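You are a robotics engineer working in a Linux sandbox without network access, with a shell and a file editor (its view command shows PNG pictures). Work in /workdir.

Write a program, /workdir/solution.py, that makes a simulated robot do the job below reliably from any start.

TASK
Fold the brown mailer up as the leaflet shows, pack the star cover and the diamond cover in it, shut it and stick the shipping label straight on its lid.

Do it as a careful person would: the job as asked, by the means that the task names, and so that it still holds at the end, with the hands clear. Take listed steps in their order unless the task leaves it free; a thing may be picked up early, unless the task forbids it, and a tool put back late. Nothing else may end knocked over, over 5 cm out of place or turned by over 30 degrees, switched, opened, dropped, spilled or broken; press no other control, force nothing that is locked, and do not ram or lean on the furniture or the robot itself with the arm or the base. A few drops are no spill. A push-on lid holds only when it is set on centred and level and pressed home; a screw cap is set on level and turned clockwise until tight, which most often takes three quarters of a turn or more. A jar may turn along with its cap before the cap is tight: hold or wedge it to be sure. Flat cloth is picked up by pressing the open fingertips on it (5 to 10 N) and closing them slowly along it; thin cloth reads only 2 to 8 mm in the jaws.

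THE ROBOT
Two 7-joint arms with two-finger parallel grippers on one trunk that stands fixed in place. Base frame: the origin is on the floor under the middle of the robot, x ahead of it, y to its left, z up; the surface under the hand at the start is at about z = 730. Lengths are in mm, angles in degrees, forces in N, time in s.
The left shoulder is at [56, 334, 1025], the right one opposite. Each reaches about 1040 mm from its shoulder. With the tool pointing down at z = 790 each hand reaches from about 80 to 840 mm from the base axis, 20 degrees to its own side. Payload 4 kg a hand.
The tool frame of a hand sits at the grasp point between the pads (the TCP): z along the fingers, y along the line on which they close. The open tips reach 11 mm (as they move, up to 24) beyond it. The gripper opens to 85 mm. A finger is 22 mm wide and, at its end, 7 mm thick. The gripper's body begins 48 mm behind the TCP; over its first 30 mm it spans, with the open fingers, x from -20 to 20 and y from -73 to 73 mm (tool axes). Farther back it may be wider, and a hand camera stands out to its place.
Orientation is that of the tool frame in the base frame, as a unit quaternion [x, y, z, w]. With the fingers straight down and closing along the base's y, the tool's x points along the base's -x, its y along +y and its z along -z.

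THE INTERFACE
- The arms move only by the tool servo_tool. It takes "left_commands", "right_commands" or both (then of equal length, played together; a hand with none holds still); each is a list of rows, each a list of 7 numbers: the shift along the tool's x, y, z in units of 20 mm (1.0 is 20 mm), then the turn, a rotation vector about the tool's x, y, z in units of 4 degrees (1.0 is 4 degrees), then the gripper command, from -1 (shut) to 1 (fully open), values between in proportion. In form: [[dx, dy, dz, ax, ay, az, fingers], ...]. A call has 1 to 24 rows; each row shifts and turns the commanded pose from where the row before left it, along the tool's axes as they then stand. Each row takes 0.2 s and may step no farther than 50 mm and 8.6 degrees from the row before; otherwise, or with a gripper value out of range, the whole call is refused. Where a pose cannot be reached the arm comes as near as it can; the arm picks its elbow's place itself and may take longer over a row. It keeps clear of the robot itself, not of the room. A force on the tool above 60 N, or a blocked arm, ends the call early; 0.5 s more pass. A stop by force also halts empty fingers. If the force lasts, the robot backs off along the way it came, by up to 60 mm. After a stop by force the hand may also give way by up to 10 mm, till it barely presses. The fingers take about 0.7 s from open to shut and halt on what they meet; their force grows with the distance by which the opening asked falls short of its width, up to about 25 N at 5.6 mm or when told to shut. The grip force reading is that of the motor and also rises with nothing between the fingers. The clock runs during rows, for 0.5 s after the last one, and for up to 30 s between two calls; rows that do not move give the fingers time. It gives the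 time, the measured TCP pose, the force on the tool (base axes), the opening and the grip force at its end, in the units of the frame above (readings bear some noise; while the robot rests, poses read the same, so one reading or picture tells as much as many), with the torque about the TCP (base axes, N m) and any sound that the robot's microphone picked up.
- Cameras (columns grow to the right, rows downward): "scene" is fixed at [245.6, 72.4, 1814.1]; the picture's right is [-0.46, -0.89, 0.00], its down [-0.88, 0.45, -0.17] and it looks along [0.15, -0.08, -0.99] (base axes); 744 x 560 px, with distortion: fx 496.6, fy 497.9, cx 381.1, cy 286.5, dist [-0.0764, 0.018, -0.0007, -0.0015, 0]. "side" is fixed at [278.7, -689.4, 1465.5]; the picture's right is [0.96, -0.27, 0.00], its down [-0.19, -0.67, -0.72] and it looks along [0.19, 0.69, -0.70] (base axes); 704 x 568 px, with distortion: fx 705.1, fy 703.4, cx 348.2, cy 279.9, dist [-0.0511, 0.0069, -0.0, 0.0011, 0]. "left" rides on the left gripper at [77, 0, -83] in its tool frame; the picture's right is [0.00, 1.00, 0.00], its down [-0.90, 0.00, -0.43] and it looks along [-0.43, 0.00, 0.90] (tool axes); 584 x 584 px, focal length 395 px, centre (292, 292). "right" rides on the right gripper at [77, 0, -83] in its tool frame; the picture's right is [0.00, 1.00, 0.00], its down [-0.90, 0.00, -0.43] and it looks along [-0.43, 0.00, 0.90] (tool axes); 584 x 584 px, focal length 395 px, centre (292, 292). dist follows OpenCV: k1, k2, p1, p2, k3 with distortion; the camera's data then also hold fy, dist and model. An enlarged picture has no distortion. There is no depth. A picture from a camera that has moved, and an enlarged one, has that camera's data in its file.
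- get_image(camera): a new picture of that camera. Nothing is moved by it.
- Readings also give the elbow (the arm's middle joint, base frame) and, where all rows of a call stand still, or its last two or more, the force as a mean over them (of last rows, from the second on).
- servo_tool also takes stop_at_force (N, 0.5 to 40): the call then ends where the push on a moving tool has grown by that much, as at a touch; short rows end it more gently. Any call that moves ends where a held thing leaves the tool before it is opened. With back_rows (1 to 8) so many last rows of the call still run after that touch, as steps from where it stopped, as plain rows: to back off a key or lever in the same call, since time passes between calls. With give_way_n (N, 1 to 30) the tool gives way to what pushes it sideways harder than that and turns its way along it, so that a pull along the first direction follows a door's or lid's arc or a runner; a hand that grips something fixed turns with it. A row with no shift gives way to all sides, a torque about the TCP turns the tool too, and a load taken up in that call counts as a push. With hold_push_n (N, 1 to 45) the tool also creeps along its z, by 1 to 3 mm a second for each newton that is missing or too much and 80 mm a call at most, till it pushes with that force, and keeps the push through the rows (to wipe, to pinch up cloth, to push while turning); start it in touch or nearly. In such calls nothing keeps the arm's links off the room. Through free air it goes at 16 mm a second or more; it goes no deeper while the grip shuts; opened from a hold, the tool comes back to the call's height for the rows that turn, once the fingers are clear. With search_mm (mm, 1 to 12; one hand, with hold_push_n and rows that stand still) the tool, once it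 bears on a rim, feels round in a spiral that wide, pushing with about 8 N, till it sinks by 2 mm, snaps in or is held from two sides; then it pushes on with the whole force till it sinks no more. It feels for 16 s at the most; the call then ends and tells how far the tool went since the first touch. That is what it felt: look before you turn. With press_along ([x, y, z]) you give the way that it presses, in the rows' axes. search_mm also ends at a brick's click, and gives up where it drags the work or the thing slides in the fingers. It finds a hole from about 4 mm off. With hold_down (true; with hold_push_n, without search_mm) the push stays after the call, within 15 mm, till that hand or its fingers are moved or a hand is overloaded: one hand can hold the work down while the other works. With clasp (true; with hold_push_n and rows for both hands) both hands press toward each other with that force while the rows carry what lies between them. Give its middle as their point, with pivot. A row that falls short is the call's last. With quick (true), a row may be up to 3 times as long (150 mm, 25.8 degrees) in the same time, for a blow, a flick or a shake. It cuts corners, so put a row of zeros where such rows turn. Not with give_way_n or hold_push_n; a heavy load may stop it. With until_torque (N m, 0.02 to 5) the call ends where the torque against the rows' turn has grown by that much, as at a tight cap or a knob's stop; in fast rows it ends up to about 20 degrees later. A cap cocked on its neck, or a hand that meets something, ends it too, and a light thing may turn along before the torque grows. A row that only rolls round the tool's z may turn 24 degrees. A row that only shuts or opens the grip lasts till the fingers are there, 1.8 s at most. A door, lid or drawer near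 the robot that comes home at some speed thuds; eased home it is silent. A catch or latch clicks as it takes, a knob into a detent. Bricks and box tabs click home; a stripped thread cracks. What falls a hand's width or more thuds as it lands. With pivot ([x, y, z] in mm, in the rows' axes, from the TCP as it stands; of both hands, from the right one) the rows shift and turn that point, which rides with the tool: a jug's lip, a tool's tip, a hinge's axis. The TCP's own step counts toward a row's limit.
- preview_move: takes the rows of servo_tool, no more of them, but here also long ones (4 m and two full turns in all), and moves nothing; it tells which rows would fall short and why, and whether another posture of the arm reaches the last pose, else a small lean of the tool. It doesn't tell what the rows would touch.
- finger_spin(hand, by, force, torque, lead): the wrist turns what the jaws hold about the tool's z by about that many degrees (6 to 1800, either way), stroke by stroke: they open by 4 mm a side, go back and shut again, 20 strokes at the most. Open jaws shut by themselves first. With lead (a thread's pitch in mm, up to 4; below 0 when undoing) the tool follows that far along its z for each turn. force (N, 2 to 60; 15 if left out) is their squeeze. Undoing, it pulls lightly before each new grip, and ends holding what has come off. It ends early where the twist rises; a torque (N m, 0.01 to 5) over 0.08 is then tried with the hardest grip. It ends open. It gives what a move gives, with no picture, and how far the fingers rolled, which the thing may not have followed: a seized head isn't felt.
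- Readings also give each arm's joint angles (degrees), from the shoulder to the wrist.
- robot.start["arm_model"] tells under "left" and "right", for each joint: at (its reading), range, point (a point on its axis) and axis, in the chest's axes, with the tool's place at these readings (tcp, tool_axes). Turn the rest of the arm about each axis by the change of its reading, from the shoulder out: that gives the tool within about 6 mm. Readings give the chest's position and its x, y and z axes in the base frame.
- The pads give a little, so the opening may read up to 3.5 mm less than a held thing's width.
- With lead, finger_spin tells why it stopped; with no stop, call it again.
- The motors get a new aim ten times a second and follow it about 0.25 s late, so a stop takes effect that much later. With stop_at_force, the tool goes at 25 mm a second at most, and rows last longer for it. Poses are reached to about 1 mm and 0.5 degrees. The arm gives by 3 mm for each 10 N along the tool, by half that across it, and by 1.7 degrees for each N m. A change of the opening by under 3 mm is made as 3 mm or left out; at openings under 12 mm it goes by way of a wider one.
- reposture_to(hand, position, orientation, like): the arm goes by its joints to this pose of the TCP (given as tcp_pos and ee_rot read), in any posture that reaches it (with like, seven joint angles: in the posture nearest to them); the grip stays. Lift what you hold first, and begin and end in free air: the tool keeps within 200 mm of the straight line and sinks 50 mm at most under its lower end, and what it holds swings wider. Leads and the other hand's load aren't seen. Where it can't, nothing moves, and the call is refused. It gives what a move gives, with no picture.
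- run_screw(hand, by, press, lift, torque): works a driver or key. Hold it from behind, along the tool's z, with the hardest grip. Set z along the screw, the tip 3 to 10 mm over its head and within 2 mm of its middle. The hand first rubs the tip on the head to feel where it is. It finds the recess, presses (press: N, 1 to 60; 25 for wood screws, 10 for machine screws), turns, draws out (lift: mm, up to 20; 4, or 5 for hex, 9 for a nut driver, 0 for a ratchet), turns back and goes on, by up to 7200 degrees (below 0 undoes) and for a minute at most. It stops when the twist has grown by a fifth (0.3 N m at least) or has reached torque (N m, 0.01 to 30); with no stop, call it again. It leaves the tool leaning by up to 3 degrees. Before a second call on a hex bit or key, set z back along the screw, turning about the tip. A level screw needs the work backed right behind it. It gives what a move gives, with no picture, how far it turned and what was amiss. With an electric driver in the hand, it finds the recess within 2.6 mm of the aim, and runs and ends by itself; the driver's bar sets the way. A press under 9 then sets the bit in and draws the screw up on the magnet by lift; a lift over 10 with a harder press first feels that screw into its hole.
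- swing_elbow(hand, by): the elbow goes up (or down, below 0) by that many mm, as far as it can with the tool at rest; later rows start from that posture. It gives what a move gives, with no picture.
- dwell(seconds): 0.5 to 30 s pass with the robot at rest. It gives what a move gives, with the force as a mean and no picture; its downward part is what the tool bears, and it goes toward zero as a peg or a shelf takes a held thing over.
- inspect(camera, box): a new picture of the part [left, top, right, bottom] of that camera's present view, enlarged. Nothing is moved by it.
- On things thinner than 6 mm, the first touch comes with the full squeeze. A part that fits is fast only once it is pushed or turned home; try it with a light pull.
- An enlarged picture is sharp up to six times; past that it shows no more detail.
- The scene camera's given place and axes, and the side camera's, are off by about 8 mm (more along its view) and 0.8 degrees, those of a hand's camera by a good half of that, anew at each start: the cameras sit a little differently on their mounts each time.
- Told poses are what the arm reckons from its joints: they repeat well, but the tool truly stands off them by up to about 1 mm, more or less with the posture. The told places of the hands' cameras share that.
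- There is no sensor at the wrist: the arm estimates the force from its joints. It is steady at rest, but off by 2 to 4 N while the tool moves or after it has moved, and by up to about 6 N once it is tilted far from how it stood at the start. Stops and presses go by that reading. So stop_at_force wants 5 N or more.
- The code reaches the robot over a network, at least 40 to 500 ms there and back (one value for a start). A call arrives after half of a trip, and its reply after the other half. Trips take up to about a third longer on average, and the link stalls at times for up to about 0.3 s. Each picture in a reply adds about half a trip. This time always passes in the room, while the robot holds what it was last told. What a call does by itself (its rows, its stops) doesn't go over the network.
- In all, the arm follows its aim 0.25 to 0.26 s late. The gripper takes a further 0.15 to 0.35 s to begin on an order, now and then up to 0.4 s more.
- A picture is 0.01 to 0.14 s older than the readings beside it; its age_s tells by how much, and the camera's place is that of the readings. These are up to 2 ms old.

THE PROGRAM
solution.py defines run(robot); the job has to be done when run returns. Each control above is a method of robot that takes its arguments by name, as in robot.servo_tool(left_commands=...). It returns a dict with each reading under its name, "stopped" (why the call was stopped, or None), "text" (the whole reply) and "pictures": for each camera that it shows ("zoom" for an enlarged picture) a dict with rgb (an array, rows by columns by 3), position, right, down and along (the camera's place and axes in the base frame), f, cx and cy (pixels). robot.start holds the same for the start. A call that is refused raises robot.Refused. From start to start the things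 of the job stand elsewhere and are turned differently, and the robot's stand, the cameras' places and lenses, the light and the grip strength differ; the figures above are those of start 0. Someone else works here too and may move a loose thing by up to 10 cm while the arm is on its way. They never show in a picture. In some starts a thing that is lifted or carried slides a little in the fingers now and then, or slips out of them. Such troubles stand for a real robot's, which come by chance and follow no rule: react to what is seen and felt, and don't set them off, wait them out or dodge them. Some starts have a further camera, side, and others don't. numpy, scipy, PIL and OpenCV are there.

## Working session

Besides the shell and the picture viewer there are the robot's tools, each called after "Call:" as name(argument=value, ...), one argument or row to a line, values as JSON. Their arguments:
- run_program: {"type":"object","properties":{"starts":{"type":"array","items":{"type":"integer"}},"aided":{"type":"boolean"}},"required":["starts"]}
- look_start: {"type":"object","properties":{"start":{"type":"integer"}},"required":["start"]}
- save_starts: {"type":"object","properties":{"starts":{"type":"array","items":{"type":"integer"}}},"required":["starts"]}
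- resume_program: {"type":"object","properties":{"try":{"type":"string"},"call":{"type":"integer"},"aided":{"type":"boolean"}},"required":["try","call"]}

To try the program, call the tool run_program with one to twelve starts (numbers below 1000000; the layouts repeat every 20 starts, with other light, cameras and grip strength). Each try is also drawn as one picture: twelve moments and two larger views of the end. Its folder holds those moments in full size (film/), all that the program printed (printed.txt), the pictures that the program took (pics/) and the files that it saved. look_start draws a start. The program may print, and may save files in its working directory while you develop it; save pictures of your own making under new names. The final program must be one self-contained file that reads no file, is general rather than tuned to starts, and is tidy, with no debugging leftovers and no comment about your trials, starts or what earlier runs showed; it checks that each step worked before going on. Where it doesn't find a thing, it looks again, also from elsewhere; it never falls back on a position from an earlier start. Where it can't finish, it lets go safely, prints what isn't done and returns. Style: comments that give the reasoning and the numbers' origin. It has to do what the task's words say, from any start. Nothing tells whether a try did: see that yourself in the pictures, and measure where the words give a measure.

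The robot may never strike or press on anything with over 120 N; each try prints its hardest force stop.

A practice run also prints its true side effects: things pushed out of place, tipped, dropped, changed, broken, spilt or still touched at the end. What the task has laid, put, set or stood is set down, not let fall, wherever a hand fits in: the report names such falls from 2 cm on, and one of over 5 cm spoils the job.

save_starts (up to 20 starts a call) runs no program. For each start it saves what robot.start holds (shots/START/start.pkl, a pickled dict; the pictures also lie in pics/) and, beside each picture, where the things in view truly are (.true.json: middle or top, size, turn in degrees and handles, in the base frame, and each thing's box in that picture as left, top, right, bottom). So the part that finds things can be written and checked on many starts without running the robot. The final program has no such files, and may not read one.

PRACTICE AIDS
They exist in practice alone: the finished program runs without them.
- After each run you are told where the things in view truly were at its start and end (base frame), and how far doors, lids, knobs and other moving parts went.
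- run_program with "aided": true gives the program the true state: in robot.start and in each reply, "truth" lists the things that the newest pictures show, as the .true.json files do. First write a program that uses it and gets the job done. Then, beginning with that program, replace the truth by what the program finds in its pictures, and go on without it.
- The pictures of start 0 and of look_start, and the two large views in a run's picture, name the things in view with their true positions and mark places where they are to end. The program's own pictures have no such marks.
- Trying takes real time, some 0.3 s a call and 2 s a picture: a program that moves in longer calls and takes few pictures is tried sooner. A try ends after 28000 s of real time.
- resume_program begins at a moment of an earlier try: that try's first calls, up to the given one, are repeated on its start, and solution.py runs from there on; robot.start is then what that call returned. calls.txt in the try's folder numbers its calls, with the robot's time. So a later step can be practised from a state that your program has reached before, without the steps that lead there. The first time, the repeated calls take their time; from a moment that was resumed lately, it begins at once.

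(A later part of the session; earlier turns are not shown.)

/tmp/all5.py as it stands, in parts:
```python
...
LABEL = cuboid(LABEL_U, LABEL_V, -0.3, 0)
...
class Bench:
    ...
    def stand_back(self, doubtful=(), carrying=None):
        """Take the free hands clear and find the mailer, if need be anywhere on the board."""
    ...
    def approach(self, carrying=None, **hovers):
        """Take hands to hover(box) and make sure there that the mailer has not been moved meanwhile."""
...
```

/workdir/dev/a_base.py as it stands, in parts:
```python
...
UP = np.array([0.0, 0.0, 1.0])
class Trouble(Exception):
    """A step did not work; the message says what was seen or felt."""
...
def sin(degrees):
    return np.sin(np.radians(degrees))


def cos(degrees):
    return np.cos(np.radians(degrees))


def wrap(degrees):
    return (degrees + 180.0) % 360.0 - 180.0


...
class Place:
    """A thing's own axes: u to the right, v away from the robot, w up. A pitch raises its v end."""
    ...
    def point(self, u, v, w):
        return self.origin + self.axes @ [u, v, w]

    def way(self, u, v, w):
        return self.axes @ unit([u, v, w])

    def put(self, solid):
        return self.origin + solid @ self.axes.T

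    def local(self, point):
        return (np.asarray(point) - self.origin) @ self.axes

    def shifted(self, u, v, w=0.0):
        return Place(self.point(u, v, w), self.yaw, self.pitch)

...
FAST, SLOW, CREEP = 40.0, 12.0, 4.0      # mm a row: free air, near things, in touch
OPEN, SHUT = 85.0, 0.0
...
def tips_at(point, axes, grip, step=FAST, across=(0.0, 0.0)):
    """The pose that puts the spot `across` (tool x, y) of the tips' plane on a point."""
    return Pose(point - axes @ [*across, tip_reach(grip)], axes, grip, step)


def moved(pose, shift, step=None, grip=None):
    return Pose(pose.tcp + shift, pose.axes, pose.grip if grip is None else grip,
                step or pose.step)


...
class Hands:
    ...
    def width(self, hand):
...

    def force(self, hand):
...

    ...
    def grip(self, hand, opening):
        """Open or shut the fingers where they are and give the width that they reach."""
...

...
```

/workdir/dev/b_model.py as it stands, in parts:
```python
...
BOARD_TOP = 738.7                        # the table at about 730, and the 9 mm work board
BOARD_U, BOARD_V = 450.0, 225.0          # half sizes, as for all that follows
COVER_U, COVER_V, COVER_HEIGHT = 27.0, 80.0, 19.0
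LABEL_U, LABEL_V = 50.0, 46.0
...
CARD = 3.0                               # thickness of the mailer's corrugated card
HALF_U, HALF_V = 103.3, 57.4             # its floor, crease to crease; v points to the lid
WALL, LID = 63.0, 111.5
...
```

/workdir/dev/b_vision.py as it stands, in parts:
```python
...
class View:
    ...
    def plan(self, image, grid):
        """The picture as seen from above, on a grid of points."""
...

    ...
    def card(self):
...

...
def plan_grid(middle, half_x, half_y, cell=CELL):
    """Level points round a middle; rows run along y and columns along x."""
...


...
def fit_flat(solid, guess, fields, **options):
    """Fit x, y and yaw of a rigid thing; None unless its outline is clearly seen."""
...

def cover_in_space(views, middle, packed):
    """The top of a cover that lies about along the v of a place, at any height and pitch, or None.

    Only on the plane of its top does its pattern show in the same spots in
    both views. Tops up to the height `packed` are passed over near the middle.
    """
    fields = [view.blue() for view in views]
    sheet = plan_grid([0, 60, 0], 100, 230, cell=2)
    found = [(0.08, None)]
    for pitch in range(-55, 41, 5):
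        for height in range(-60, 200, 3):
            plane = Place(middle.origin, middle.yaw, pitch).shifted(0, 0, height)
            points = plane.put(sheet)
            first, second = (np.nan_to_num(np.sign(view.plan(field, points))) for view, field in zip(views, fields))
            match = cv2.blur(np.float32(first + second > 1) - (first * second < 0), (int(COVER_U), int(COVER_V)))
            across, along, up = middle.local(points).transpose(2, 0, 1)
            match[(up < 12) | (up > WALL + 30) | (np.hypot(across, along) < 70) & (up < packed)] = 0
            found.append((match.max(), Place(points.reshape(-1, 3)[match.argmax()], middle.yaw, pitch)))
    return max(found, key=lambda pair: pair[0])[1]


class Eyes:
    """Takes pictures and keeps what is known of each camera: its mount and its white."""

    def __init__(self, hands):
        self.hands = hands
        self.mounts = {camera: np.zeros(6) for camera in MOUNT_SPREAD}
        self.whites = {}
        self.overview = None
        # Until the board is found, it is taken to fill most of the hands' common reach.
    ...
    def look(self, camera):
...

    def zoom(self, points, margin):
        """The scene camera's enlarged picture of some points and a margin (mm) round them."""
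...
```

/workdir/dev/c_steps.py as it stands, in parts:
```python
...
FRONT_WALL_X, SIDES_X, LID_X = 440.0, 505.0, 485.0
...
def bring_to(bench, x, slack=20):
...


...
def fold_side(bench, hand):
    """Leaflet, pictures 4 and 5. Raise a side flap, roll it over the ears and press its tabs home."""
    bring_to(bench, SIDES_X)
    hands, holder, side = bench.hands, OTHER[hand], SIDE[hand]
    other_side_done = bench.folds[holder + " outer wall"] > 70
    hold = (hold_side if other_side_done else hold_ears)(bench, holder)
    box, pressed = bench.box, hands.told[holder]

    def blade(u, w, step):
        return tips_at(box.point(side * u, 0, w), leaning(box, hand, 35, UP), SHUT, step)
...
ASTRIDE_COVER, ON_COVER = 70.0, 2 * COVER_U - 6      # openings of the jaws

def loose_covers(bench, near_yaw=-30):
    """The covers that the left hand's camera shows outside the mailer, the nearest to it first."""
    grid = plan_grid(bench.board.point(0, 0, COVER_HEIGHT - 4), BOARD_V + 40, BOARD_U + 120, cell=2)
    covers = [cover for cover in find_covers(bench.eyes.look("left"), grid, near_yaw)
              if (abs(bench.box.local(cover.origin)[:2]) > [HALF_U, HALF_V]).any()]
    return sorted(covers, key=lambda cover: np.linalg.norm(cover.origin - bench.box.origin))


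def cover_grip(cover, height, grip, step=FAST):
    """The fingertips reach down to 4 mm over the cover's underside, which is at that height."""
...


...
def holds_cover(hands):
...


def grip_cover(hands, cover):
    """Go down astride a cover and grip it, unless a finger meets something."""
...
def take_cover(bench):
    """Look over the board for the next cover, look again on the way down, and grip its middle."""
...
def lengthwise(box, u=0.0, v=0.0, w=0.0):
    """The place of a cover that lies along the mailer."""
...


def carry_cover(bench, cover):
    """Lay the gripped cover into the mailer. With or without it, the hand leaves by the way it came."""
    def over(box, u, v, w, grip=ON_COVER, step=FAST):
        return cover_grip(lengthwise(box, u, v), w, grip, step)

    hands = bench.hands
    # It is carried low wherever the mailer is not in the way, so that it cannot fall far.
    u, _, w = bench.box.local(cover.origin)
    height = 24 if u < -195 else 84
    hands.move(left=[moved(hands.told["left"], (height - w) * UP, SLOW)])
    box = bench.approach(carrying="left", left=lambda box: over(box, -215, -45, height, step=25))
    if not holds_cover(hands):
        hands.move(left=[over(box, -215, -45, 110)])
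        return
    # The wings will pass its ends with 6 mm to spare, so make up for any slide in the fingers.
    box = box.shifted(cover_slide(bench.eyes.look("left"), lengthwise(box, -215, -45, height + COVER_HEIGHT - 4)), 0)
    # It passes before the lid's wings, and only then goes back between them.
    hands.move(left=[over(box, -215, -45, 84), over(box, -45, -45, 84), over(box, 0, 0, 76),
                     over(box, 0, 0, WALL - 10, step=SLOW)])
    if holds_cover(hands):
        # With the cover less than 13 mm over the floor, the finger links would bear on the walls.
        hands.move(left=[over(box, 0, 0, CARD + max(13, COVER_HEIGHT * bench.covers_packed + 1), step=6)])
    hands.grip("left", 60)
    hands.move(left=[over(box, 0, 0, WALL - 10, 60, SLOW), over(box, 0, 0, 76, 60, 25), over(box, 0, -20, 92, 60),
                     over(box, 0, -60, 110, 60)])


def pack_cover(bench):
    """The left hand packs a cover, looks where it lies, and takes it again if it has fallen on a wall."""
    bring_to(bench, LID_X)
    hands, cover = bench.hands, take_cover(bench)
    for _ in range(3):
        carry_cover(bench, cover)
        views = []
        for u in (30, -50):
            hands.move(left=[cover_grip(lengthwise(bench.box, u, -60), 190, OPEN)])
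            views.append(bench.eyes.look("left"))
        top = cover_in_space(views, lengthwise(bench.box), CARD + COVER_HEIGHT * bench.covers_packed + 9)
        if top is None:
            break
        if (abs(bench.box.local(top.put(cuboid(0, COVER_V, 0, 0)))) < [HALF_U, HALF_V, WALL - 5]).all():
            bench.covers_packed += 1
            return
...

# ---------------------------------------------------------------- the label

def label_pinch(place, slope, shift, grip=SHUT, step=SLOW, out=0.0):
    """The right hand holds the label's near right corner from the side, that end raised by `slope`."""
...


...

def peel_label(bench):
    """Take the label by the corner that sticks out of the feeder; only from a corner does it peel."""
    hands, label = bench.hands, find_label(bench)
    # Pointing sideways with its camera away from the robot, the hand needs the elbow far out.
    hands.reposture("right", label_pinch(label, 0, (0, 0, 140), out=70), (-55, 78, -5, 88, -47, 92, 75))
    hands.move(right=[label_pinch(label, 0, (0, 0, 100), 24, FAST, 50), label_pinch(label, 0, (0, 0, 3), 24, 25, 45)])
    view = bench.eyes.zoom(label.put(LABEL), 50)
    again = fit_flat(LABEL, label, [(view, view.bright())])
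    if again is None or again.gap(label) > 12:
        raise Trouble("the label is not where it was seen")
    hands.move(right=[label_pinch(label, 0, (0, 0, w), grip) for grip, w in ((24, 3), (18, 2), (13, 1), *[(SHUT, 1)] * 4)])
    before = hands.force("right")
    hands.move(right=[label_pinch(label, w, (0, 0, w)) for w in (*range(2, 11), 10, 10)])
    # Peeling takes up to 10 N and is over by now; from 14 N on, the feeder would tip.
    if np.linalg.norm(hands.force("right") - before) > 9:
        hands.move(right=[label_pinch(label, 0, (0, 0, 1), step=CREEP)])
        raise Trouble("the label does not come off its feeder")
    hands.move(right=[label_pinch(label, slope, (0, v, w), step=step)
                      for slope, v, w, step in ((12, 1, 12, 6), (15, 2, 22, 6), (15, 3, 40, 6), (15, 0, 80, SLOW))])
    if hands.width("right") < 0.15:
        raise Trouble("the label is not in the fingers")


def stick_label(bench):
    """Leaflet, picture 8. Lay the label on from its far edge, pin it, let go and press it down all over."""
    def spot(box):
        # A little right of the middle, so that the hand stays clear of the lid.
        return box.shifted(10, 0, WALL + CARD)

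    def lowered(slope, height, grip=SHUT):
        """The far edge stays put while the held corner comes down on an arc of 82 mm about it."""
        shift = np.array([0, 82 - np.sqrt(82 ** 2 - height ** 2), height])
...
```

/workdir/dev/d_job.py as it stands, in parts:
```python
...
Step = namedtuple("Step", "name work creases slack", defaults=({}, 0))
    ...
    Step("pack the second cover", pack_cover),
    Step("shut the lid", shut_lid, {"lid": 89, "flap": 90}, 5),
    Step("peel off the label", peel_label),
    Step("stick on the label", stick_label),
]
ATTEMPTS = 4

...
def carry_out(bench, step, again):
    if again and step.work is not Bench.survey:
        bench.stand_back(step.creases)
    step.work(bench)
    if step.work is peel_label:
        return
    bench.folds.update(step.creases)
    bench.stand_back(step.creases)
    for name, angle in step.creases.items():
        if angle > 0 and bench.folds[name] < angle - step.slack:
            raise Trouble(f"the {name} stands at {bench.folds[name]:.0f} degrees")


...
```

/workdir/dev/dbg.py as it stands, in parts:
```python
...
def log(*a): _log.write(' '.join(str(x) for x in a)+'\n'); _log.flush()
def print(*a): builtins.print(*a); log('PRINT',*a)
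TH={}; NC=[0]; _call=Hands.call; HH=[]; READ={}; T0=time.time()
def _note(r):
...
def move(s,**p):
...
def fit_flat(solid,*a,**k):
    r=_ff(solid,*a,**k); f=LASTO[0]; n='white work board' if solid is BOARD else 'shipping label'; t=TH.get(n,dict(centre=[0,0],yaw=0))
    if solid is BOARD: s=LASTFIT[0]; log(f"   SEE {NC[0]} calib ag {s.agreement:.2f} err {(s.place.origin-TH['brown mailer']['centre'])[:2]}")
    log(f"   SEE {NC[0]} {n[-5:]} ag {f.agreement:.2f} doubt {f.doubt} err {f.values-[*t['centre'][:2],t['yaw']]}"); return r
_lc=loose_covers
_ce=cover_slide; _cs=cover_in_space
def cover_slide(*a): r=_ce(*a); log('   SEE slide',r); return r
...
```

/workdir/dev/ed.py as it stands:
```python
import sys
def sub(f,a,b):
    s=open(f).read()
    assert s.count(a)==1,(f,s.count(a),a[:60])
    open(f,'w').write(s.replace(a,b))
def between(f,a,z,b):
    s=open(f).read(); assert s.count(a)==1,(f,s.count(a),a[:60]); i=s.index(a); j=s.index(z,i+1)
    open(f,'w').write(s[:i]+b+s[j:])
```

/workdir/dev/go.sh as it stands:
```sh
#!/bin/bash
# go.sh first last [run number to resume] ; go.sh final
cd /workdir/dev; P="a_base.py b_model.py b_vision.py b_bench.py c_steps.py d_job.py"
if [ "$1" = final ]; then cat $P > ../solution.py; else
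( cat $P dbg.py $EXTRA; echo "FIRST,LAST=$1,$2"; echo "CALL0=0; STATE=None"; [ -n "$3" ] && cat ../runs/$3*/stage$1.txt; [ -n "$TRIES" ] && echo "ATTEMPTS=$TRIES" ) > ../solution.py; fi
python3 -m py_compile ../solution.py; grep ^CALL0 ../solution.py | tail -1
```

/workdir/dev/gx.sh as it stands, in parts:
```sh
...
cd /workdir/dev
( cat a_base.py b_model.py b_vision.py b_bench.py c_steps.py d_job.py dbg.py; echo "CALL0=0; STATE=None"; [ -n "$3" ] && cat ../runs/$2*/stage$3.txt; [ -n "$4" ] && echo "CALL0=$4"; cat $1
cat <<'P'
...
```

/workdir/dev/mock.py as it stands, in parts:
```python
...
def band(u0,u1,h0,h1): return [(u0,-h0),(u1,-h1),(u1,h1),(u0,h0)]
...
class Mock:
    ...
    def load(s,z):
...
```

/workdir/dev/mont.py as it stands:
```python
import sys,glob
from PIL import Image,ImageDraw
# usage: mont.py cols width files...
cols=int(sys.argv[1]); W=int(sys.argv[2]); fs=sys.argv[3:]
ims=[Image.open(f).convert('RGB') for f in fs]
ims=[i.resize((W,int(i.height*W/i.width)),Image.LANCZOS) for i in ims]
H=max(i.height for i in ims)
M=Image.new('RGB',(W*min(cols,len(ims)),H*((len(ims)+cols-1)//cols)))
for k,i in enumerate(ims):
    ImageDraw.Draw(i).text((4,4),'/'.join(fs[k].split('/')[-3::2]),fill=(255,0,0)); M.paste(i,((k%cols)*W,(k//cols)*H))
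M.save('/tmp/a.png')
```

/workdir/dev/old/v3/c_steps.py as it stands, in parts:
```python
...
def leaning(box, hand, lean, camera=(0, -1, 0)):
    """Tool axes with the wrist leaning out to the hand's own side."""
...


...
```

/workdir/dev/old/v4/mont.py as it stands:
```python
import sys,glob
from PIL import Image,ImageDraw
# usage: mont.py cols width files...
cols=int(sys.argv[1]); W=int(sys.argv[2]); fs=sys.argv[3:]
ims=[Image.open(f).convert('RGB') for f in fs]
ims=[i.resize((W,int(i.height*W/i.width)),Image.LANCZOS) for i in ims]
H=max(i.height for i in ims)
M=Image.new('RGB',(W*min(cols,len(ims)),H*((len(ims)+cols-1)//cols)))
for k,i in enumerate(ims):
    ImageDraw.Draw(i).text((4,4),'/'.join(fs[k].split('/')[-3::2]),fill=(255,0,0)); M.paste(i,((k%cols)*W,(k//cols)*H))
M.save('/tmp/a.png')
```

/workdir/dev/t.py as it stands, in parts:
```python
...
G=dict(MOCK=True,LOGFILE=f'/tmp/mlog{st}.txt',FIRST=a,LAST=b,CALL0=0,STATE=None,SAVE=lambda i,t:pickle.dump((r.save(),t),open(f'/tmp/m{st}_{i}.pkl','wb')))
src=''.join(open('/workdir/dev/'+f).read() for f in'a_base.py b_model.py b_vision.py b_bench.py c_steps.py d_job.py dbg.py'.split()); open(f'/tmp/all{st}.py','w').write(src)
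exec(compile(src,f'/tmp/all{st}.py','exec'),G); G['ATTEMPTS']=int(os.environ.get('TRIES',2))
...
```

View /tmp/a.png

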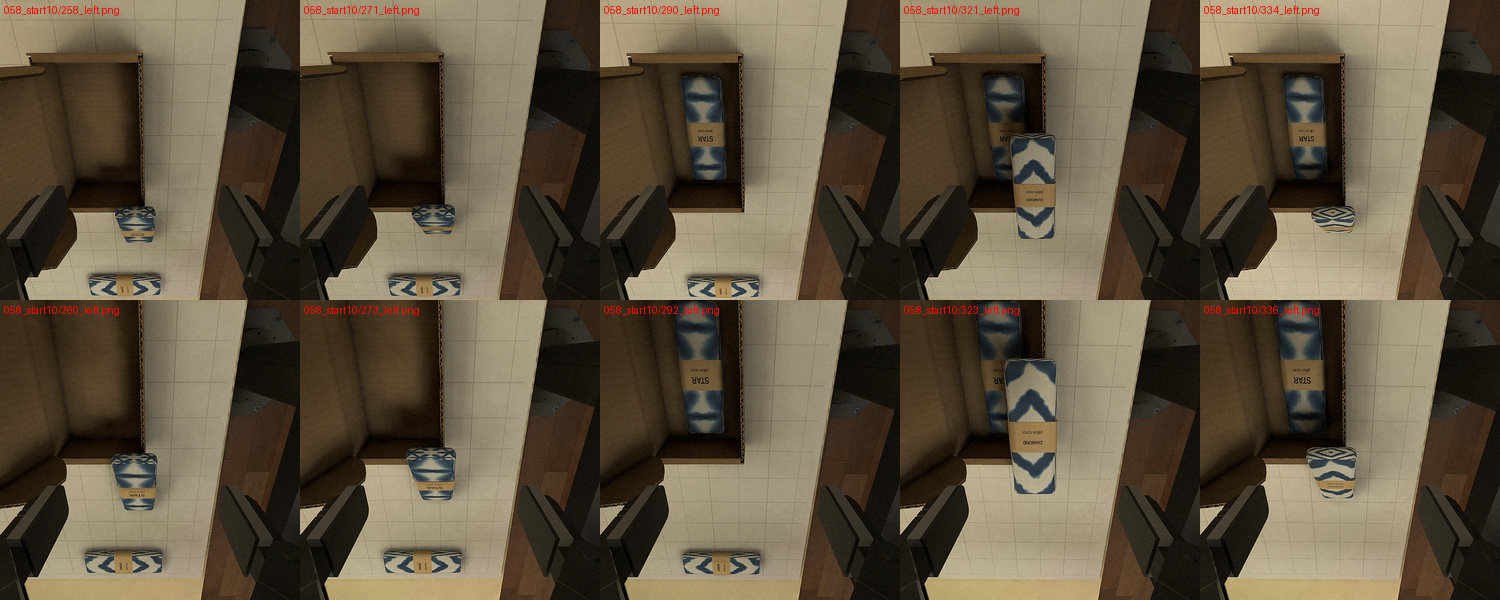

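```bash
cd /workdir/dev && python3 - <<'E'
from ed import *
between('b_vision.py','def cover_in_space(','class Eyes:','''def cover_on(view, planes, reach):
    """The top of a cover, on that one of some planes where a view shows it in its true shape; or None.

    It lies about along the planes' v, no farther than `reach` from their origins.
    """
    def summed(image, half_u, half_v):
        return cv2.boxFilter(image, -1, (int(half_u), int(half_v)), normalize=False, borderType=cv2.BORDER_CONSTANT)

    fields = view.blue(), view.card()
    sheet = plan_grid([0, 0, 0], 110, reach + COVER_V, cell=2)
    # The score counts cells: about half of a cover's top is blue pattern or tan band.
    found = [(0.25 * COVER_U * COVER_V, None)]
    for plane in planes:
        points = plane.put(sheet)
        blue, tan = (np.float32(view.plan(field, points) > 0) for field in fields)
        score = (summed(3 * blue - tan / 2, COVER_U, COVER_V) - summed(2 * blue, COVER_U + 6, COVER_V + 6)
                 + summed(2.5 * tan - blue - 1, COVER_U, BAND_V))
        found.append((score.max(), Place(points.reshape(-1, 3)[score.argmax()], plane.yaw, plane.pitch)))
    return max(found, key=lambda pair: pair[0])[1]


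''')
sub('b_model.py','COVER_U, COVER_V, COVER_HEIGHT = 27.0, 80.0, 19.0','COVER_U, COVER_V, BAND_V, COVER_HEIGHT = 27.0, 80.0, 18.0, 19.0')
E
cat > ld.py <<'E'
# offline loader: views(runfolder) -> {pic number: (call, View)}, bench state from a stage file
import pickle,json,glob,os,sys,numpy as np
from PIL import Image
def program(edit=lambda s:s):
    G={}; exec(edit(''.join(open('/workdir/dev/'+f).read() for f in'a_base.py b_model.py b_vision.py b_bench.py c_steps.py d_job.py'.split())),G); return G
def stage(path):
    S={}; exec(open(path).read(),S); return S['STATE']
def views(G,run,S):
    R,T=pickle.load(open(f'/workdir/runs/{run}/looks.pkl','rb')); fs=sorted(glob.glob(f'/workdir/runs/{run}/pics/*.png'))[-len(R):]; out={}
    for f,(n,(cam,rd)) in zip(fs,sorted(R.items())):
        def mk(f=f,cam=cam,rd=rd):
            p=json.load(open(f[:-3]+'json')); p['rgb']=np.array(Image.open(f).convert('RGB'))
            v=G['View'](cam,{'pictures':{cam:p}},rd,np.array(S['mounts'][cam])); v.colours-=np.float32(S['whites'][cam]); v.rgb=p['rgb']; v.reading=rd; return v
        out[int(os.path.basename(f).split('_')[0])]=(n,mk)
    return out
E
cat > v3.py <<'E'
from ld import *
np.set_printoptions(precision=1,suppress=True,linewidth=200)
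G=program(lambda s:s.replace("plane.pitch)))\n    return max(found, key=lambda pair: pair[0])[1]","plane.pitch)))\n    return found[1:]")); globals().update(G)
S=stage('../runs/052_start10/stage9.txt'); box=Place([486,-29,BOARD_TOP],-90)
for run,ns in(('058_start10',(258,271,290,321,334,260,273,292,323,336)),('057_start10',(264,295))):
  V=views(G,run,S)
  for n in ns:
    v=V[n][1]()
    f=cover_on(v,[lengthwise(box,w=w) for w in(3,12,22,31,41,50,60)],30); print(n,'pile',[int(s) for s,_ in f],end=' ')
    f=cover_on(v,[Place(box.point(-HALF_U,0,WALL+CARD),box.yaw+90,p).shifted(0,0,19) for p in range(-48,30,3)],90); s,p=max(f,key=lambda a:a[0]); print('stray',int(s),p.point(0,0,-9.5),p.pitch)
E
python3 v3.py
```

```text
258 pile [71, 69, 67, 67, 75, 74, 67] stray 1101 [442.  141.5 772.4] -33
271 pile [67, 67, 67, 67, 67, 75, 69] stray 566 [440.  112.2 788.9] -36
290 pile [1198, 1138, 1069, 963, 833, 715, 568] stray 706 [482.  -29.8 762.3] 27
321 pile [413, 479, 534, 610, 652, 666, 764] stray 1153 [442.   26.9 816.7] -3
334 pile [1078, 1012, 967, 844, 749, 618, 501] stray 635 [482.  -29.8 762.3] 27
260 pile [75, 70, 68, 68, 68, 68, 80] stray 1358 [440.  133.1 777.8] -33
273 pile [68, 78, 69, 68, 107, 137, 162] stray 1282 [442.  114.5 784.4] -39
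292 pile [1111, 1039, 978, 887, 774, 704, 640] stray 782 [480.  -26.2 764.1] 27
323 pile [720, 694, 674, 674, 704, 794, 915] stray 1130 [442.   31.5 809.8] 6
336 pile [1024, 971, 892, 803, 705, 622, 538] stray 889 [440.  109.3 783.1] -45
264 pile [1206, 1153, 1088, 983, 886, 766, 696] stray 939 [482.  -22.7 765.9] 27
295 pile [681, 711, 755, 748, 702, 625, 627] stray 679 [486.  -20.9 766.9] 27
```

```bash
cd /workdir/dev && python3 - <<'E'
from ed import *
between('b_vision.py','def cover_on(','class Eyes:','''def cover_on(view, planes, reach):
    """The top of a cover, on that one of some planes where a view shows it in its true shape; or None.

    It lies about along the planes' v, no farther than `reach` from their origins.
    """
    def summed(image, half_v):
        return cv2.boxFilter(image, -1, (int(COVER_U), int(half_v)), normalize=False, borderType=cv2.BORDER_CONSTANT)

    fields = view.blue(), view.card()
    sheet = plan_grid([0, 0, 0], 110, reach + COVER_V, cell=2)
    found = []
    for plane in planes:
        points = plane.put(sheet)
        blue, tan = (1.0 * (view.plan(field, points) > 0) for field in fields)
        # Cells count by their size in the picture, so that near and far planes compete fairly.
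        size = plane.local(view.position)[2] / np.linalg.norm(points - view.position, axis=2) ** 3
        score = summed(size * (1.2 * blue - 0.5 * tan - 0.2), COVER_V) + summed(size * (2.5 * tan - blue - 0.8), BAND_V)
        best = np.unravel_index(score.argmax(), score.shape)
        found.append((score[best], summed(size, COVER_V)[best], Place(points[best], plane.yaw, plane.pitch)))
    score, whole, top = max(found, key=lambda row: row[0])
    return top if score > 0.2 * whole else None


''')
E
cat > v3.py <<'E'
from ld import *
np.set_printoptions(precision=1,suppress=True,linewidth=200)
G=program(lambda s:s.replace("    score, whole, top = max(found","    return found\n    score, whole, top = max(found")); globals().update(G)
S=stage('../runs/052_start10/stage9.txt'); box=Place([486,-29,BOARD_TOP],-90); ims=[]
for run,ns in(('058_start10',(258,271,290,321,334,260,273,292,323,336)),('057_start10',(264,295))):
  V=views(G,run,S)
  for n in ns:
    v=V[n][1]()
    f=cover_on(v,[lengthwise(box,w=w) for w in(3,12,22,31,41,50,60)],30); print(n,'pile',[int(s*1e5) for s,_,_ in f],round(max(s/w for s,w,_ in f),2),end=' ')
    f=cover_on(v,[Place(box.point(-HALF_U,0,WALL+CARD),box.yaw+90,p).shifted(0,0,19) for p in range(-48,10,3)],90); s,w,p=max(f,key=lambda a:a[0]); print('stray',int(s*1e5),round(s/w,2),p.point(0,0,-9.5),p.pitch)
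    ims.append(cv2.resize(np.uint8(np.dstack([v.blue()>0,np.isnan(v.blue())*.4,v.card()>0])*255),(250,250)))
cv2.imwrite('/tmp/a.png',np.vstack([np.hstack(ims[:6]),np.hstack(ims[6:])]))
E
python3 v3.py
```

```text
258 pile [-62, -56, -49, -50, -72, -92, -95] -0.05 stray 432 0.3 [502.  -56.8 882.2] -27
271 pile [-63, -57, -50, -51, -62, -99, -109] -0.05 stray 434 0.29 [502.  -56.8 882.2] -27
290 pile [894, 887, 875, 809, 732, 629, 477] 0.48 stray 514 0.26 [452.  -78.7 864.4] -18
321 pile [303, 373, 461, 540, 588, 646, 758] 0.5 stray 1061 0.44 [442.   31.9 812. ] 3
334 pile [814, 792, 801, 709, 661, 574, 510] 0.44 stray 420 0.28 [508.  -60.7 875.2] -24
260 pile [-57, -60, -63, -67, -71, -74, -68] -0.11 stray 935 0.33 [450.  -26.5 918.9] -45
273 pile [-57, -60, -64, -67, -72, -75, -65] -0.11 stray 1096 0.39 [450.  -26.5 918.9] -45
292 pile [937, 911, 898, 839, 745, 705, 641] 0.43 stray 740 0.21 [468.  -49.7 896.5] -33
323 pile [673, 681, 753, 840, 968, 1122, 1314] 0.53 stray 1609 0.44 [442.   31.9 812. ] 3
336 pile [858, 852, 814, 749, 669, 586, 498] 0.39 stray 568 0.16 [468.  -51.4 897.6] -33
264 pile [1064, 1066, 1059, 992, 929, 817, 777] 0.48 stray 919 0.24 [470.  -43.1 901.7] -36
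295 pile [495, 545, 565, 592, 573, 558, 648] 0.37 stray 859 0.23 [470.  -41.  910.3] -39
```

View /tmp/a.png

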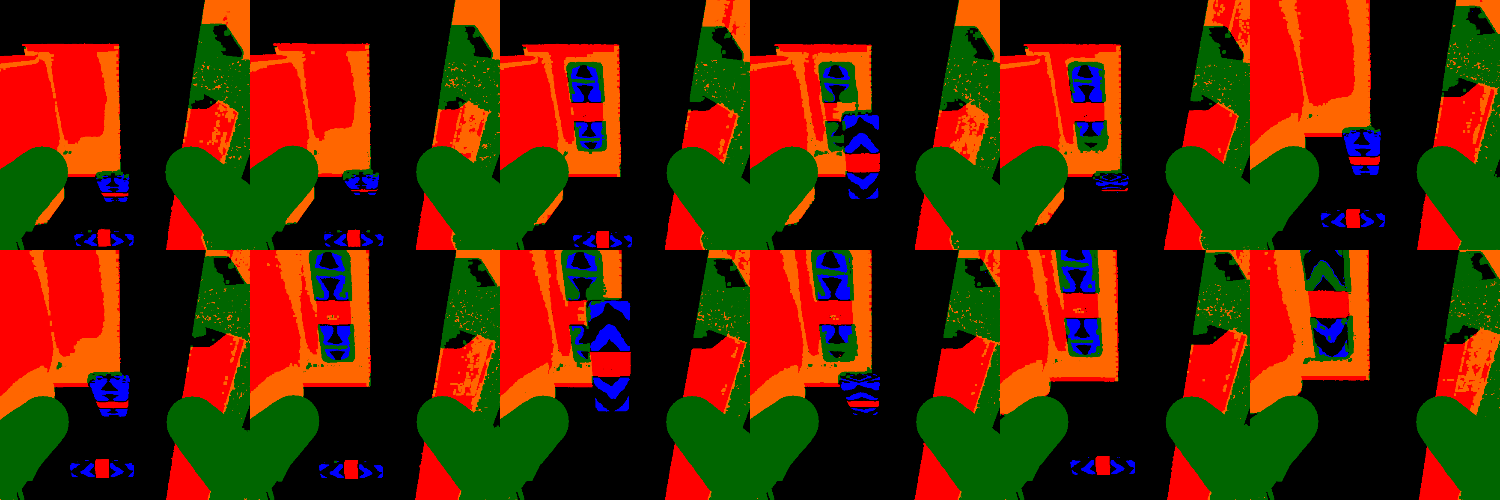

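```bash
cd /workdir/dev && python3 - <<'E'
from ed import *
between('b_vision.py','def cover_on(','class Eyes:','''def cover_among(view, tops):
    """Of some places that a cover's top may have, give or take 40 mm sideways, the one that is seen; or None."""
    fields = view.blue(), view.card()
    sheet = plan_grid([0, 0, 0], COVER_U + 46, COVER_V + 6, cell=2)
    across, along, _ = abs(sheet[:, 20:-20]).transpose(2, 0, 1)
    inside = (across < COVER_U) & (along < COVER_V)
    band = inside & (along < BAND_V)
    templates = np.select([band, inside], [0, 1], -2), np.select([band, inside], [2, -0.5], 0)
    # Blue pattern and tan band make up over half of a cover's top; other things score under 0.3.
    found = [(0.35, None)]
    for top in tops:
        scores = sum(cv2.matchTemplate(np.float32(view.plan(field, top.put(sheet)) > 0), np.float32(template),
                                       cv2.TM_CCORR) for field, template in zip(fields, templates))
        found.append(((scores.max() - band.sum()) / inside.sum(), top.shifted(2 * scores.argmax() - 40, 0)))
    return max(found, key=lambda pair: pair[0])[1]


''')
between('c_steps.py','def carry_cover(','# ---------------------------------------------------------------- the label','''def over(box, u, v, w, grip=ON_COVER, step=FAST):
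    return cover_grip(lengthwise(box, u, v), w, grip, step)


def carry_cover(bench, cover):
    """Lay the gripped cover into the mailer; False if it slips out on the way."""
    hands = bench.hands
    # It is carried low wherever the mailer is not in the way, so that it cannot fall far.
    u, _, w = bench.box.local(cover.origin)
    height = 24 if u < -195 else 84
    hands.move(left=[moved(hands.told["left"], (height - w) * UP, SLOW)])
    box = bench.approach(carrying="left", left=lambda box: over(box, -215, -45, height, step=25))
    if not holds_cover(hands):
        hands.move(left=[over(box, -215, -45, 110)])
        return False
    # The wings will pass its ends with 6 mm to spare, so make up for any slide in the fingers.
    box = box.shifted(cover_slide(bench.eyes.look("left"), lengthwise(box, -215, -45, height + COVER_HEIGHT - 4)), 0)
    # It passes before the lid's wings, and only then goes back between them.
    hands.move(left=[over(box, -215, -45, 84), over(box, -45, -45, 84), over(box, 0, 0, 76),
                     over(box, 0, 0, WALL - 10, step=SLOW)])
    held = holds_cover(hands)
    if held:
        # With the cover less than 13 mm over the floor, the finger links would bear on the walls.
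        hands.move(left=[over(box, 0, 0, CARD + max(13, COVER_HEIGHT * bench.covers_packed + 1), step=6)])
    hands.grip("left", 60)
    hands.move(left=[over(box, 0, 0, WALL - 10, 60, SLOW), *out_of_mailer(box, 60)])
    return held


def out_of_mailer(box, grip):
    return [over(box, 0, 0, 76, grip, 25), over(box, 0, -20, 92, grip), over(box, 0, -60, 110, grip)]


def take_fallen_cover(bench):
    """Grip a cover that has fallen across the walls, or leans on the left one; None if there is none."""
    hands, box, rim = bench.hands, bench.box, WALL + CARD
    bottoms = [lengthwise(box, u, -40, rim) for u in range(-105, 30, 5)]
    bottoms += [Place(box.point(-HALF_U, -40, rim), box.yaw + 90, -slope).shifted(0, rim / sin(slope) - COVER_V)
                for slope in np.arange(24, 60, 0.5)]
    for u in (-170, -30):
        hands.move(left=[over(box, u, -60, 190, OPEN)])
        top = cover_among(bench.eyes.look("left"), [bottom.shifted(0, 0, COVER_HEIGHT) for bottom in bottoms])
        if top:
            cover = top.shifted(0, 0, -COVER_HEIGHT)
            hands.move(left=[cover_grip(cover, 70, ASTRIDE_COVER)])
            if not grip_cover(hands, cover):
                raise Trouble("the fallen cover is not in the fingers")
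            return cover
    return None


def feel_pile(bench, count):
    """Whether the fingertips meet the covers where the top of a pile of so many should be."""
    hands, box, top = bench.hands, bench.box, CARD + count * COVER_HEIGHT
    hands.move(left=[*out_of_mailer(box, 30)[::-1], over(box, 0, 0, top + 6, 30, SLOW)])
    before = hands.force("left")
    # The tips are sent 7 mm too deep, which is a press of some 14 N.
    hands.move(left=[over(box, 0, 0, top - 8, 30, CREEP)])
    met = (hands.force("left") - before)[2] > 6
    hands.move(left=[over(box, 0, 0, top + 6, 30, CREEP), *out_of_mailer(box, 30), over(box, -160, -60, 130, 30)])
    return met


def pack_cover(bench):
    """The left hand packs a cover, takes it again if it falls on a wall, and feels that it lies inside."""
    bring_to(bench, LID_X)
    cover = take_cover(bench)
    for _ in range(4):
        cover = None if carry_cover(bench, cover) else take_fallen_cover(bench)
        if cover is None:
            break
    if cover or not feel_pile(bench, bench.covers_packed + 1):
        raise Trouble("the cover does not lie in the mailer")
    bench.covers_packed += 1


''')
between('dbg.py','_ce=cover_slide','def loose_covers(','''_ce=cover_slide; _cs=cover_among
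def cover_slide(*a): r=_ce(*a); log('   SEE slide',r); return r
def cover_among(*a):
    r=_cs(*a); log(f'   SEE {NC[0]} fallen',r and (r.point(0,0,-9.5),r.pitch),*[TH[n]['centre'] for n in('star cover','diamond cover')]); return r
''')
E
cat > v3.py <<'E'
from ld import *
np.set_printoptions(precision=1,suppress=True,linewidth=200)
G=program(lambda s:s.replace("- 40, 0)))\n    return max(found, key=lambda pair: pair[0])[1]","- 40, 0)))\n    return max(found[1:], key=lambda pair: pair[0])")); globals().update(G)
S=stage('../runs/052_start10/stage9.txt'); box=Place([486,-28,BOARD_TOP],-90); rim=66
bottoms = [lengthwise(box, u, -40, rim) for u in range(-105, 30, 5)]
bottoms += [Place(box.point(-HALF_U, -40, rim), box.yaw + 90, -slope).shifted(0, rim / sin(slope) - COVER_V) for slope in np.arange(24, 60, 0.5)]
for run,ns in(('058_start10',(258,271,290,321,334,260,273,292,323,336)),('057_start10',(264,266,295,298))):
  V=views(G,run,S)
  for n in ns:
    s,p=cover_among(V[n][1](),[b.shifted(0,0,19) for b in bottoms]); print(n,round(s,2),p.point(0,0,-9.5),p.pitch)
E
python3 v3.py
```

```text
258 0.46 [438.  123.2 787.5] -30.5
271 0.26 [440.  107.  793.4] -36.0
290 0.24 [464.   37.  814.2] 0.0
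321 0.53 [440.   27.  814.2] 0.0
334 0.19 [464.   27.  814.2] 0.0
260 0.62 [440.  125.1 786.9] -30.0
273 0.56 [442.  105.8 793.9] -36.5
292 0.25 [464.   47.  814.2] 0.0
323 0.52 [440.   27.  814.2] 0.0
336 0.36 [438.   99.7 796.9] -39.5
264 0.26 [468.   52.  814.2] 0.0
266 0.12 [462.   62.  814.2] 0.0
295 0.2 [478.   57.  814.2] 0.0
298 0.09 [478.   67.  814.2] 0.0
```

```bash
cd /workdir; for s in 2 8; do ls runs/052_start$s/pics/*.png | tail -6; done > /tmp/l; python3 dev/mont.py 6 300 $(cat /tmp/l); tail -22 runs/052_start2/log.txt | cut -c1-170
```

```text
[270 586s] find_label:4 r:d1,1,1 F-1,1,1 w85.1  
   SEE 271 label ag 0.61 doubt [0.4 0.4 0.6] err [ 1.   0.9 -0.2]
  reposture 272 right
[273 596s] peel_label:5 r:d0,-1,0 F-5,1,5 w24.1  
   SEE 274 label ag 0.85 doubt [0.3 0.3 0.5] err [-1.6  0.4 -0.3]
[275 599s] peel_label:10 r:d0,0,0 F-6,2,4 w0.4  
[276 602s] peel_label:12 r:d0,0,0 F-3,2,3 w0.4 L=(374,-326,820)-90t10 
[277 605s] peel_label:17 r:d0,0,1 F-5,0,4 w0.4 L=(367,-326,875)-85t33 
--- step 13 ends at call 277, real 1326s q -63,94,-100,98,43,68,62 -67,60,-4,117,-44,84,71
=== stick on the label 
[278 609s] approach:4 r:d0,1,0 F-5,2,4 w0.4 L=(477,15,873)-85t33 
   SEE 281 ag 0.90 err [ 0.7 -0.4] -0.1 l=86/91
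[282 612s] stick_label:18 r:d0,0,0 F-6,1,4 w0.4 L=(489,15,847)-84t37 
[283 615s] stick_label:19 r:d1,0,1 F-5,1,4 w0.4 L=(486,16,822)-89t18 
[284 619s] stick_label:20 l:d-1,0,6 F-3,1,13 w0.0 L=(484,15,821)-83t26 
[285 621s] stick_label:21 l:d-1,0,6 F-3,1,13 w0.0 r:d0,1,0 F-4,1,3 w14.1 L=(484,15,823)-86t21 
[286 626s] stick_label:22 l:d-1,-1,6 F-2,1,12 w0.0 r:d1,0,1 F-5,2,4 w14.1 M=(484,25,740)-90 L=(482,14,809)-89t9 
[291 652s] stick_label:29 l:d-1,1,1 F-1,0,-1 w0.0 S=(484,22,751)-1 L=(482,14,803)-90t2 
[292 657s] stand_back:4 l:d0,0,0 F-3,0,-4 w0.0 r:d1,1,0 F-4,1,3 w14.1  
   SEE 295 ag 1.00 err [0.6 0.3] -0.2
--- step 14 ends at call 295, real 1444s q -64,94,-100,99,43,68,62 -43,49,-35,104,-37,56,132
PRINT The mailer is folded, packed, shut and labelled.
```

View /tmp/a.png

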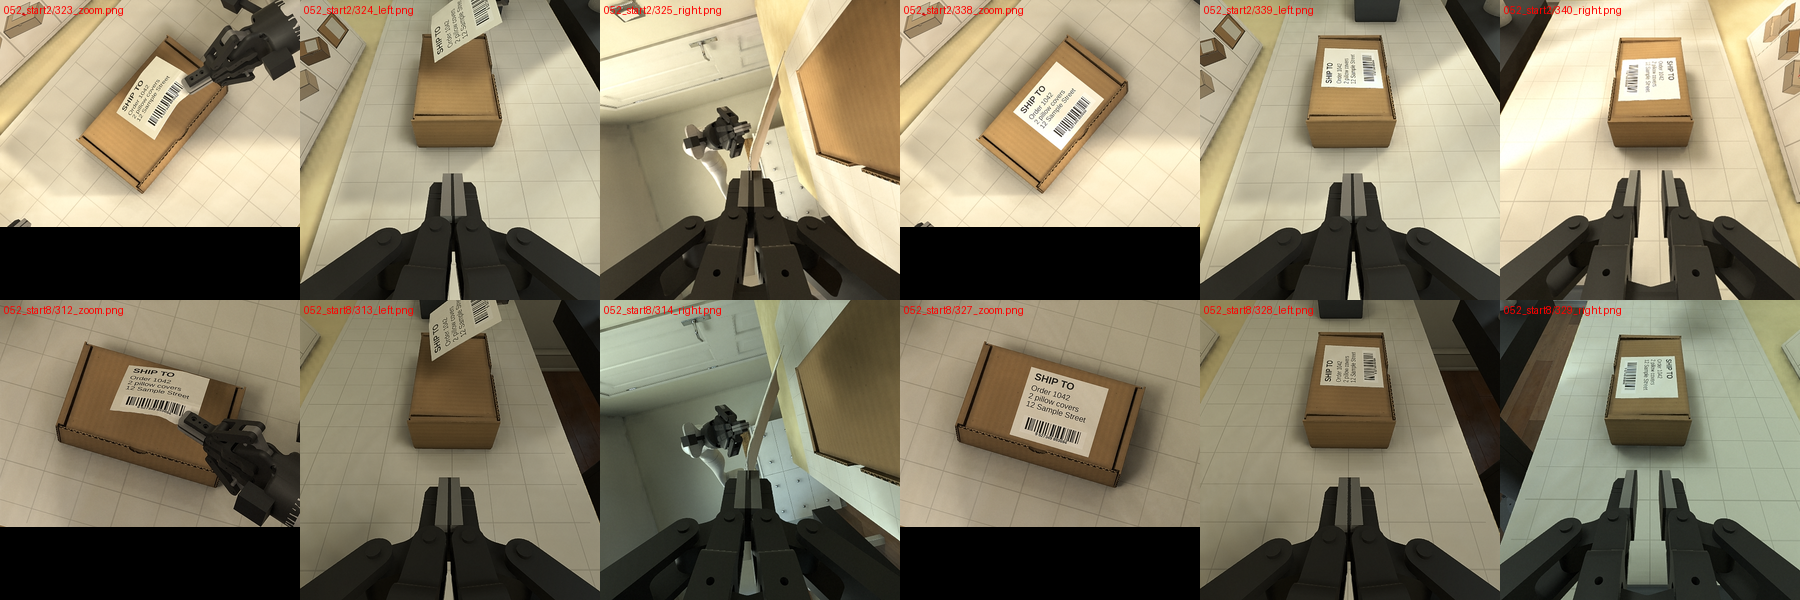

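```bash
cd /workdir/dev && python3 - <<'E'
from ed import *
s=open('c_steps.py').read(); i=s.index('def stick_label(')
s=s[:i]+'''def label_spot(box):
    """A little right of the lid's middle, so that the hand that brings the label stays clear of the lid."""
    return box.shifted(10, 0, WALL + CARD)


def dab(spot, u, v, w, step=SLOW):
    return tips_at(spot.point(u, v, w), leaning(spot, "left", 20, UP), SHUT, step)


def lay_label(bench):
    """Lay the label on from its far edge; the left hand pins it while the right one lets go."""
    def lowered(slope, height, grip=SHUT):
        """The far edge stays put while the held corner comes down on an arc of 82 mm about it."""
        shift = np.array([0, 82 - np.sqrt(82 ** 2 - height ** 2), height])
        return label_pinch(spot, slope, shift + grip / 2 * np.array([0, sin(slope), cos(slope)]), grip, CREEP)

    hands = bench.hands
    box = bench.approach(carrying="right", right=lambda box: label_pinch(label_spot(box), 15, (0, 0, 88), step=25))
    spot = label_spot(box)
    check_label_held(hands)
    hands.move(right=[label_pinch(spot, 20, (0, 14, 65))])
    hands.move(right=[lowered(20, 55), lowered(20, 46), lowered(26, 36), lowered(31, 29)])
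    hands.move(left=[dab(spot, -15, 25, *row) for row in ((40, FAST), (10, SLOW), (-4, CREEP))])
    hands.move(right=[lowered(31, 29, grip) for grip in (7, 14, 14)])
    hands.move(right=[moved(hands.told["right"], spot.axes @ shift, step) for shift, step in (
        ((10, -34, 0), CREEP), ((20, -67, 0), SLOW), ((120, -70, 70), FAST))])
    hands.move(left=[dab(spot, -15, 25, 10)])


def label_on_lid(bench):
    spot = label_spot(bench.box)
    view = bench.eyes.zoom(spot.put(LABEL), 60)
    return fit_flat(LABEL, spot, [(view, -view.card())])


def stick_label(bench):
    """Leaflet, picture 8. Bring the label, press it down all over, and measure how it sits."""
    if label_on_lid(bench) is None:
        peel_label(bench)
        lay_label(bench)
    spot, presses = label_spot(bench.box), []
    for row, v in enumerate((36, 18, 0, -18, -36)):
        for u in (-38, -13, 13, 38)[::(-1) ** row]:
            # The near end may still stand up; 4 mm too deep is a press of some 10 N.
            presses += [dab(spot, u, v, w, 25 if w > 2 else SLOW) for w in (12, 2, -4, -4, 12)]
    bench.hands.move(left=[*presses, dab(spot, -60, 0, 70, FAST)])
    bench.stand_back()
    label = label_on_lid(bench)
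    if label is None:
        raise Trouble("the label is not to be seen on the lid")
    if abs(wrap(label.yaw - bench.box.yaw)) > 5:
        raise Trouble("the label sits askew")
'''
open('c_steps.py','w').write(s)
sub('c_steps.py','''    if hands.width("right") < 0.15:
        raise Trouble("the label is not in the fingers")
''','''    check_label_held(hands)
''')
sub('c_steps.py','def peel_label(bench):','''def check_label_held(hands):
    """The label reads 0.3 mm in the jaws."""
    if hands.width("right") < 0.15:
        raise Trouble("the label is not in the fingers")


def peel_label(bench):''')
sub('d_job.py','''    Step("shut the lid", shut_lid, {"lid": 89, "flap": 90}, 5),
    Step("peel off the label", peel_label),
''','''    Step("shut the lid", shut_lid, {"lid": 89, "flap": 90}, 7),
''')
sub('d_job.py','''    if step.work is peel_label:
        return
''','')
sub('d_job.py','ATTEMPTS = 4','ATTEMPTS = 6')
E
cat > v4.py <<'E'
from ld import *
np.set_printoptions(precision=1,suppress=True,linewidth=200)
G=program(); globals().update(G)
for s in(0,2,6,8,9,12,17):
    run=f'052_start{s}'; S=stage(f'../runs/{run}/stage14.txt'); V=views(G,run,S); box=Place(*S['box']); spot=label_spot(box); c12=int(open(f'../runs/{run}/stage12.txt').readline()[6:]); ks=sorted(V)
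    T=pickle.load(open(f'../runs/{run}/looks.pkl','rb'))[1][-1]['truth']; t=T['shipping label']
    out=[]
    for k in([k for k in ks if V[k][0]==c12-2][0],ks[-3]):
        v=V[k][1](); l=fit_flat(LABEL,spot,[(v,-v.card())]); out.append(l and (l.origin-t['centre'],round(l.yaw-t['yaw'],1),box.local(l.origin)))
    print(s,out,T.get('lid',{}).get('now'),round(stage(f'../runs/{run}/stage12.txt')['folds']['lid']))
E
python3 v4.py; timeout 500 python3 t.py 5 9 12; grep -E "SEE|===|PRINT|!|stopped|---|feel" /tmp/mlog5.txt | cut -c1-200
```

```text
0 [None, (array([0. , 1.8, 1.7]), np.float64(-0.1), array([12. , -0.1, 66. ]))] None 85
2 [None, (array([-0.2,  0.1,  1.7]), np.float64(-0.2), array([11.3, -2.8, 66. ]))] None 85
6 [None, (array([ 0.3, -0.5,  1.7]), np.float64(-0.6), array([13.6,  1.9, 66. ]))] None 84
8 [None, (array([-0.4, -0.8,  1.7]), np.float64(0.1), array([11.1, -4.3, 66. ]))] None 84
9 [None, (array([-0.6,  0.1,  1.7]), np.float64(-0.1), array([12.4, -2.4, 66. ]))] None 93
12 [None, (array([-0.7,  0.8,  1.7]), np.float64(-0.7), array([10.8, -2.9, 66. ]))] None 85
17 [None, (array([-1.4, -1. ,  1.7]), np.float64(-0.7), array([10.7, -0.9, 66. ]))] None 85
The mailer is folded, packed, shut and labelled.
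=== pack the first cover 
   SEE 234 covers star [ 1.4 -0.4] 0.0 diam [ 1.4 -0.4] 0.0
   SEE 236 covers star [ 1.4 -0.4] 0.0 diam [-5.6 -0.4] 0.0
   SEE 238 covers star [ 2.4 -0.4] 0.0 diam [-12.1 -15.7] 33.7
   SEE 246 ag 1.00 err [-0.1 -0.3] 0.1
   SEE slide -3.4568871235662897
[252 401s] feel_pile:3 l:d0,0,0 F0,0,0 w30.0  
[253 402s] feel_pile:6 l:d0,0,7 F0,0,17 w30.0  
[254 405s] feel_pile:8 l:d0,0,0 F0,0,0 w30.0  
   SEE 258 ag 1.00 err [0.  0.1] 0.0
--- step 10 ends at call 258, real 5s q -48,91,-97,108,54,48,42 -55,55,-34,87,-23,75,129
=== pack the second cover 
   SEE 260 covers diam [ 1.4 -0.4] 0.0
   SEE 262 covers diam [ 1.4 -0.4] 0.0
   SEE 264 covers diam [ 2.4 -0.4] 0.0
   SEE 272 ag 0.99 err [-0.1 -0.3] 0.1
   SEE slide -3.5142072028052667
[278 430s] feel_pile:3 l:d0,0,0 F0,0,0 w30.0  
[279 431s] feel_pile:6 l:d0,0,7 F0,0,16 w30.0  
[280 435s] feel_pile:8 l:d0,0,0 F0,0,0 w30.0  
   SEE 284 ag 1.00 err [-0.3 -0. ] 0.0
--- step 11 ends at call 284, real 10s q -45,102,-109,108,67,61,33 -55,55,-34,87,-23,75,129
=== shut the lid 
   SEE 288 ag 1.00 err [-0.1  0.2] 0.0
   SEE 301 ag 1.00 err [0.2 0. ] -0.1 l=93/93 tf=90/87
--- step 12 ends at call 301, real 19s q -45,101,-108,107,66,60,34 -60,59,-43,87,-16,72,123
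PRINT The mailer is folded, packed, shut and labelled.
```

```bash
cd /workdir/dev && python3 - <<'E'
from ed import *
sub('c_steps.py','return box.shifted(10, 0, WALL + CARD)','return box.shifted(8, 1, WALL + CARD)')
sub('dbg.py',"TH['brown mailer']['centre']","TH.get('brown mailer',dict(centre=0))['centre']")
sub('dbg.py',"TH={}; NC","TH={n:dict(name=n,centre=[0,0,0],yaw=0,nc=-1) for n in('star cover','diamond cover')}; NC")
E
mkdir -p old/v6 && cp a_base.py b_*.py c_steps.py d_job.py old/v6/; TRIES=4 ./go.sh 0 13
```

```text
CALL0=0; STATE=None
```

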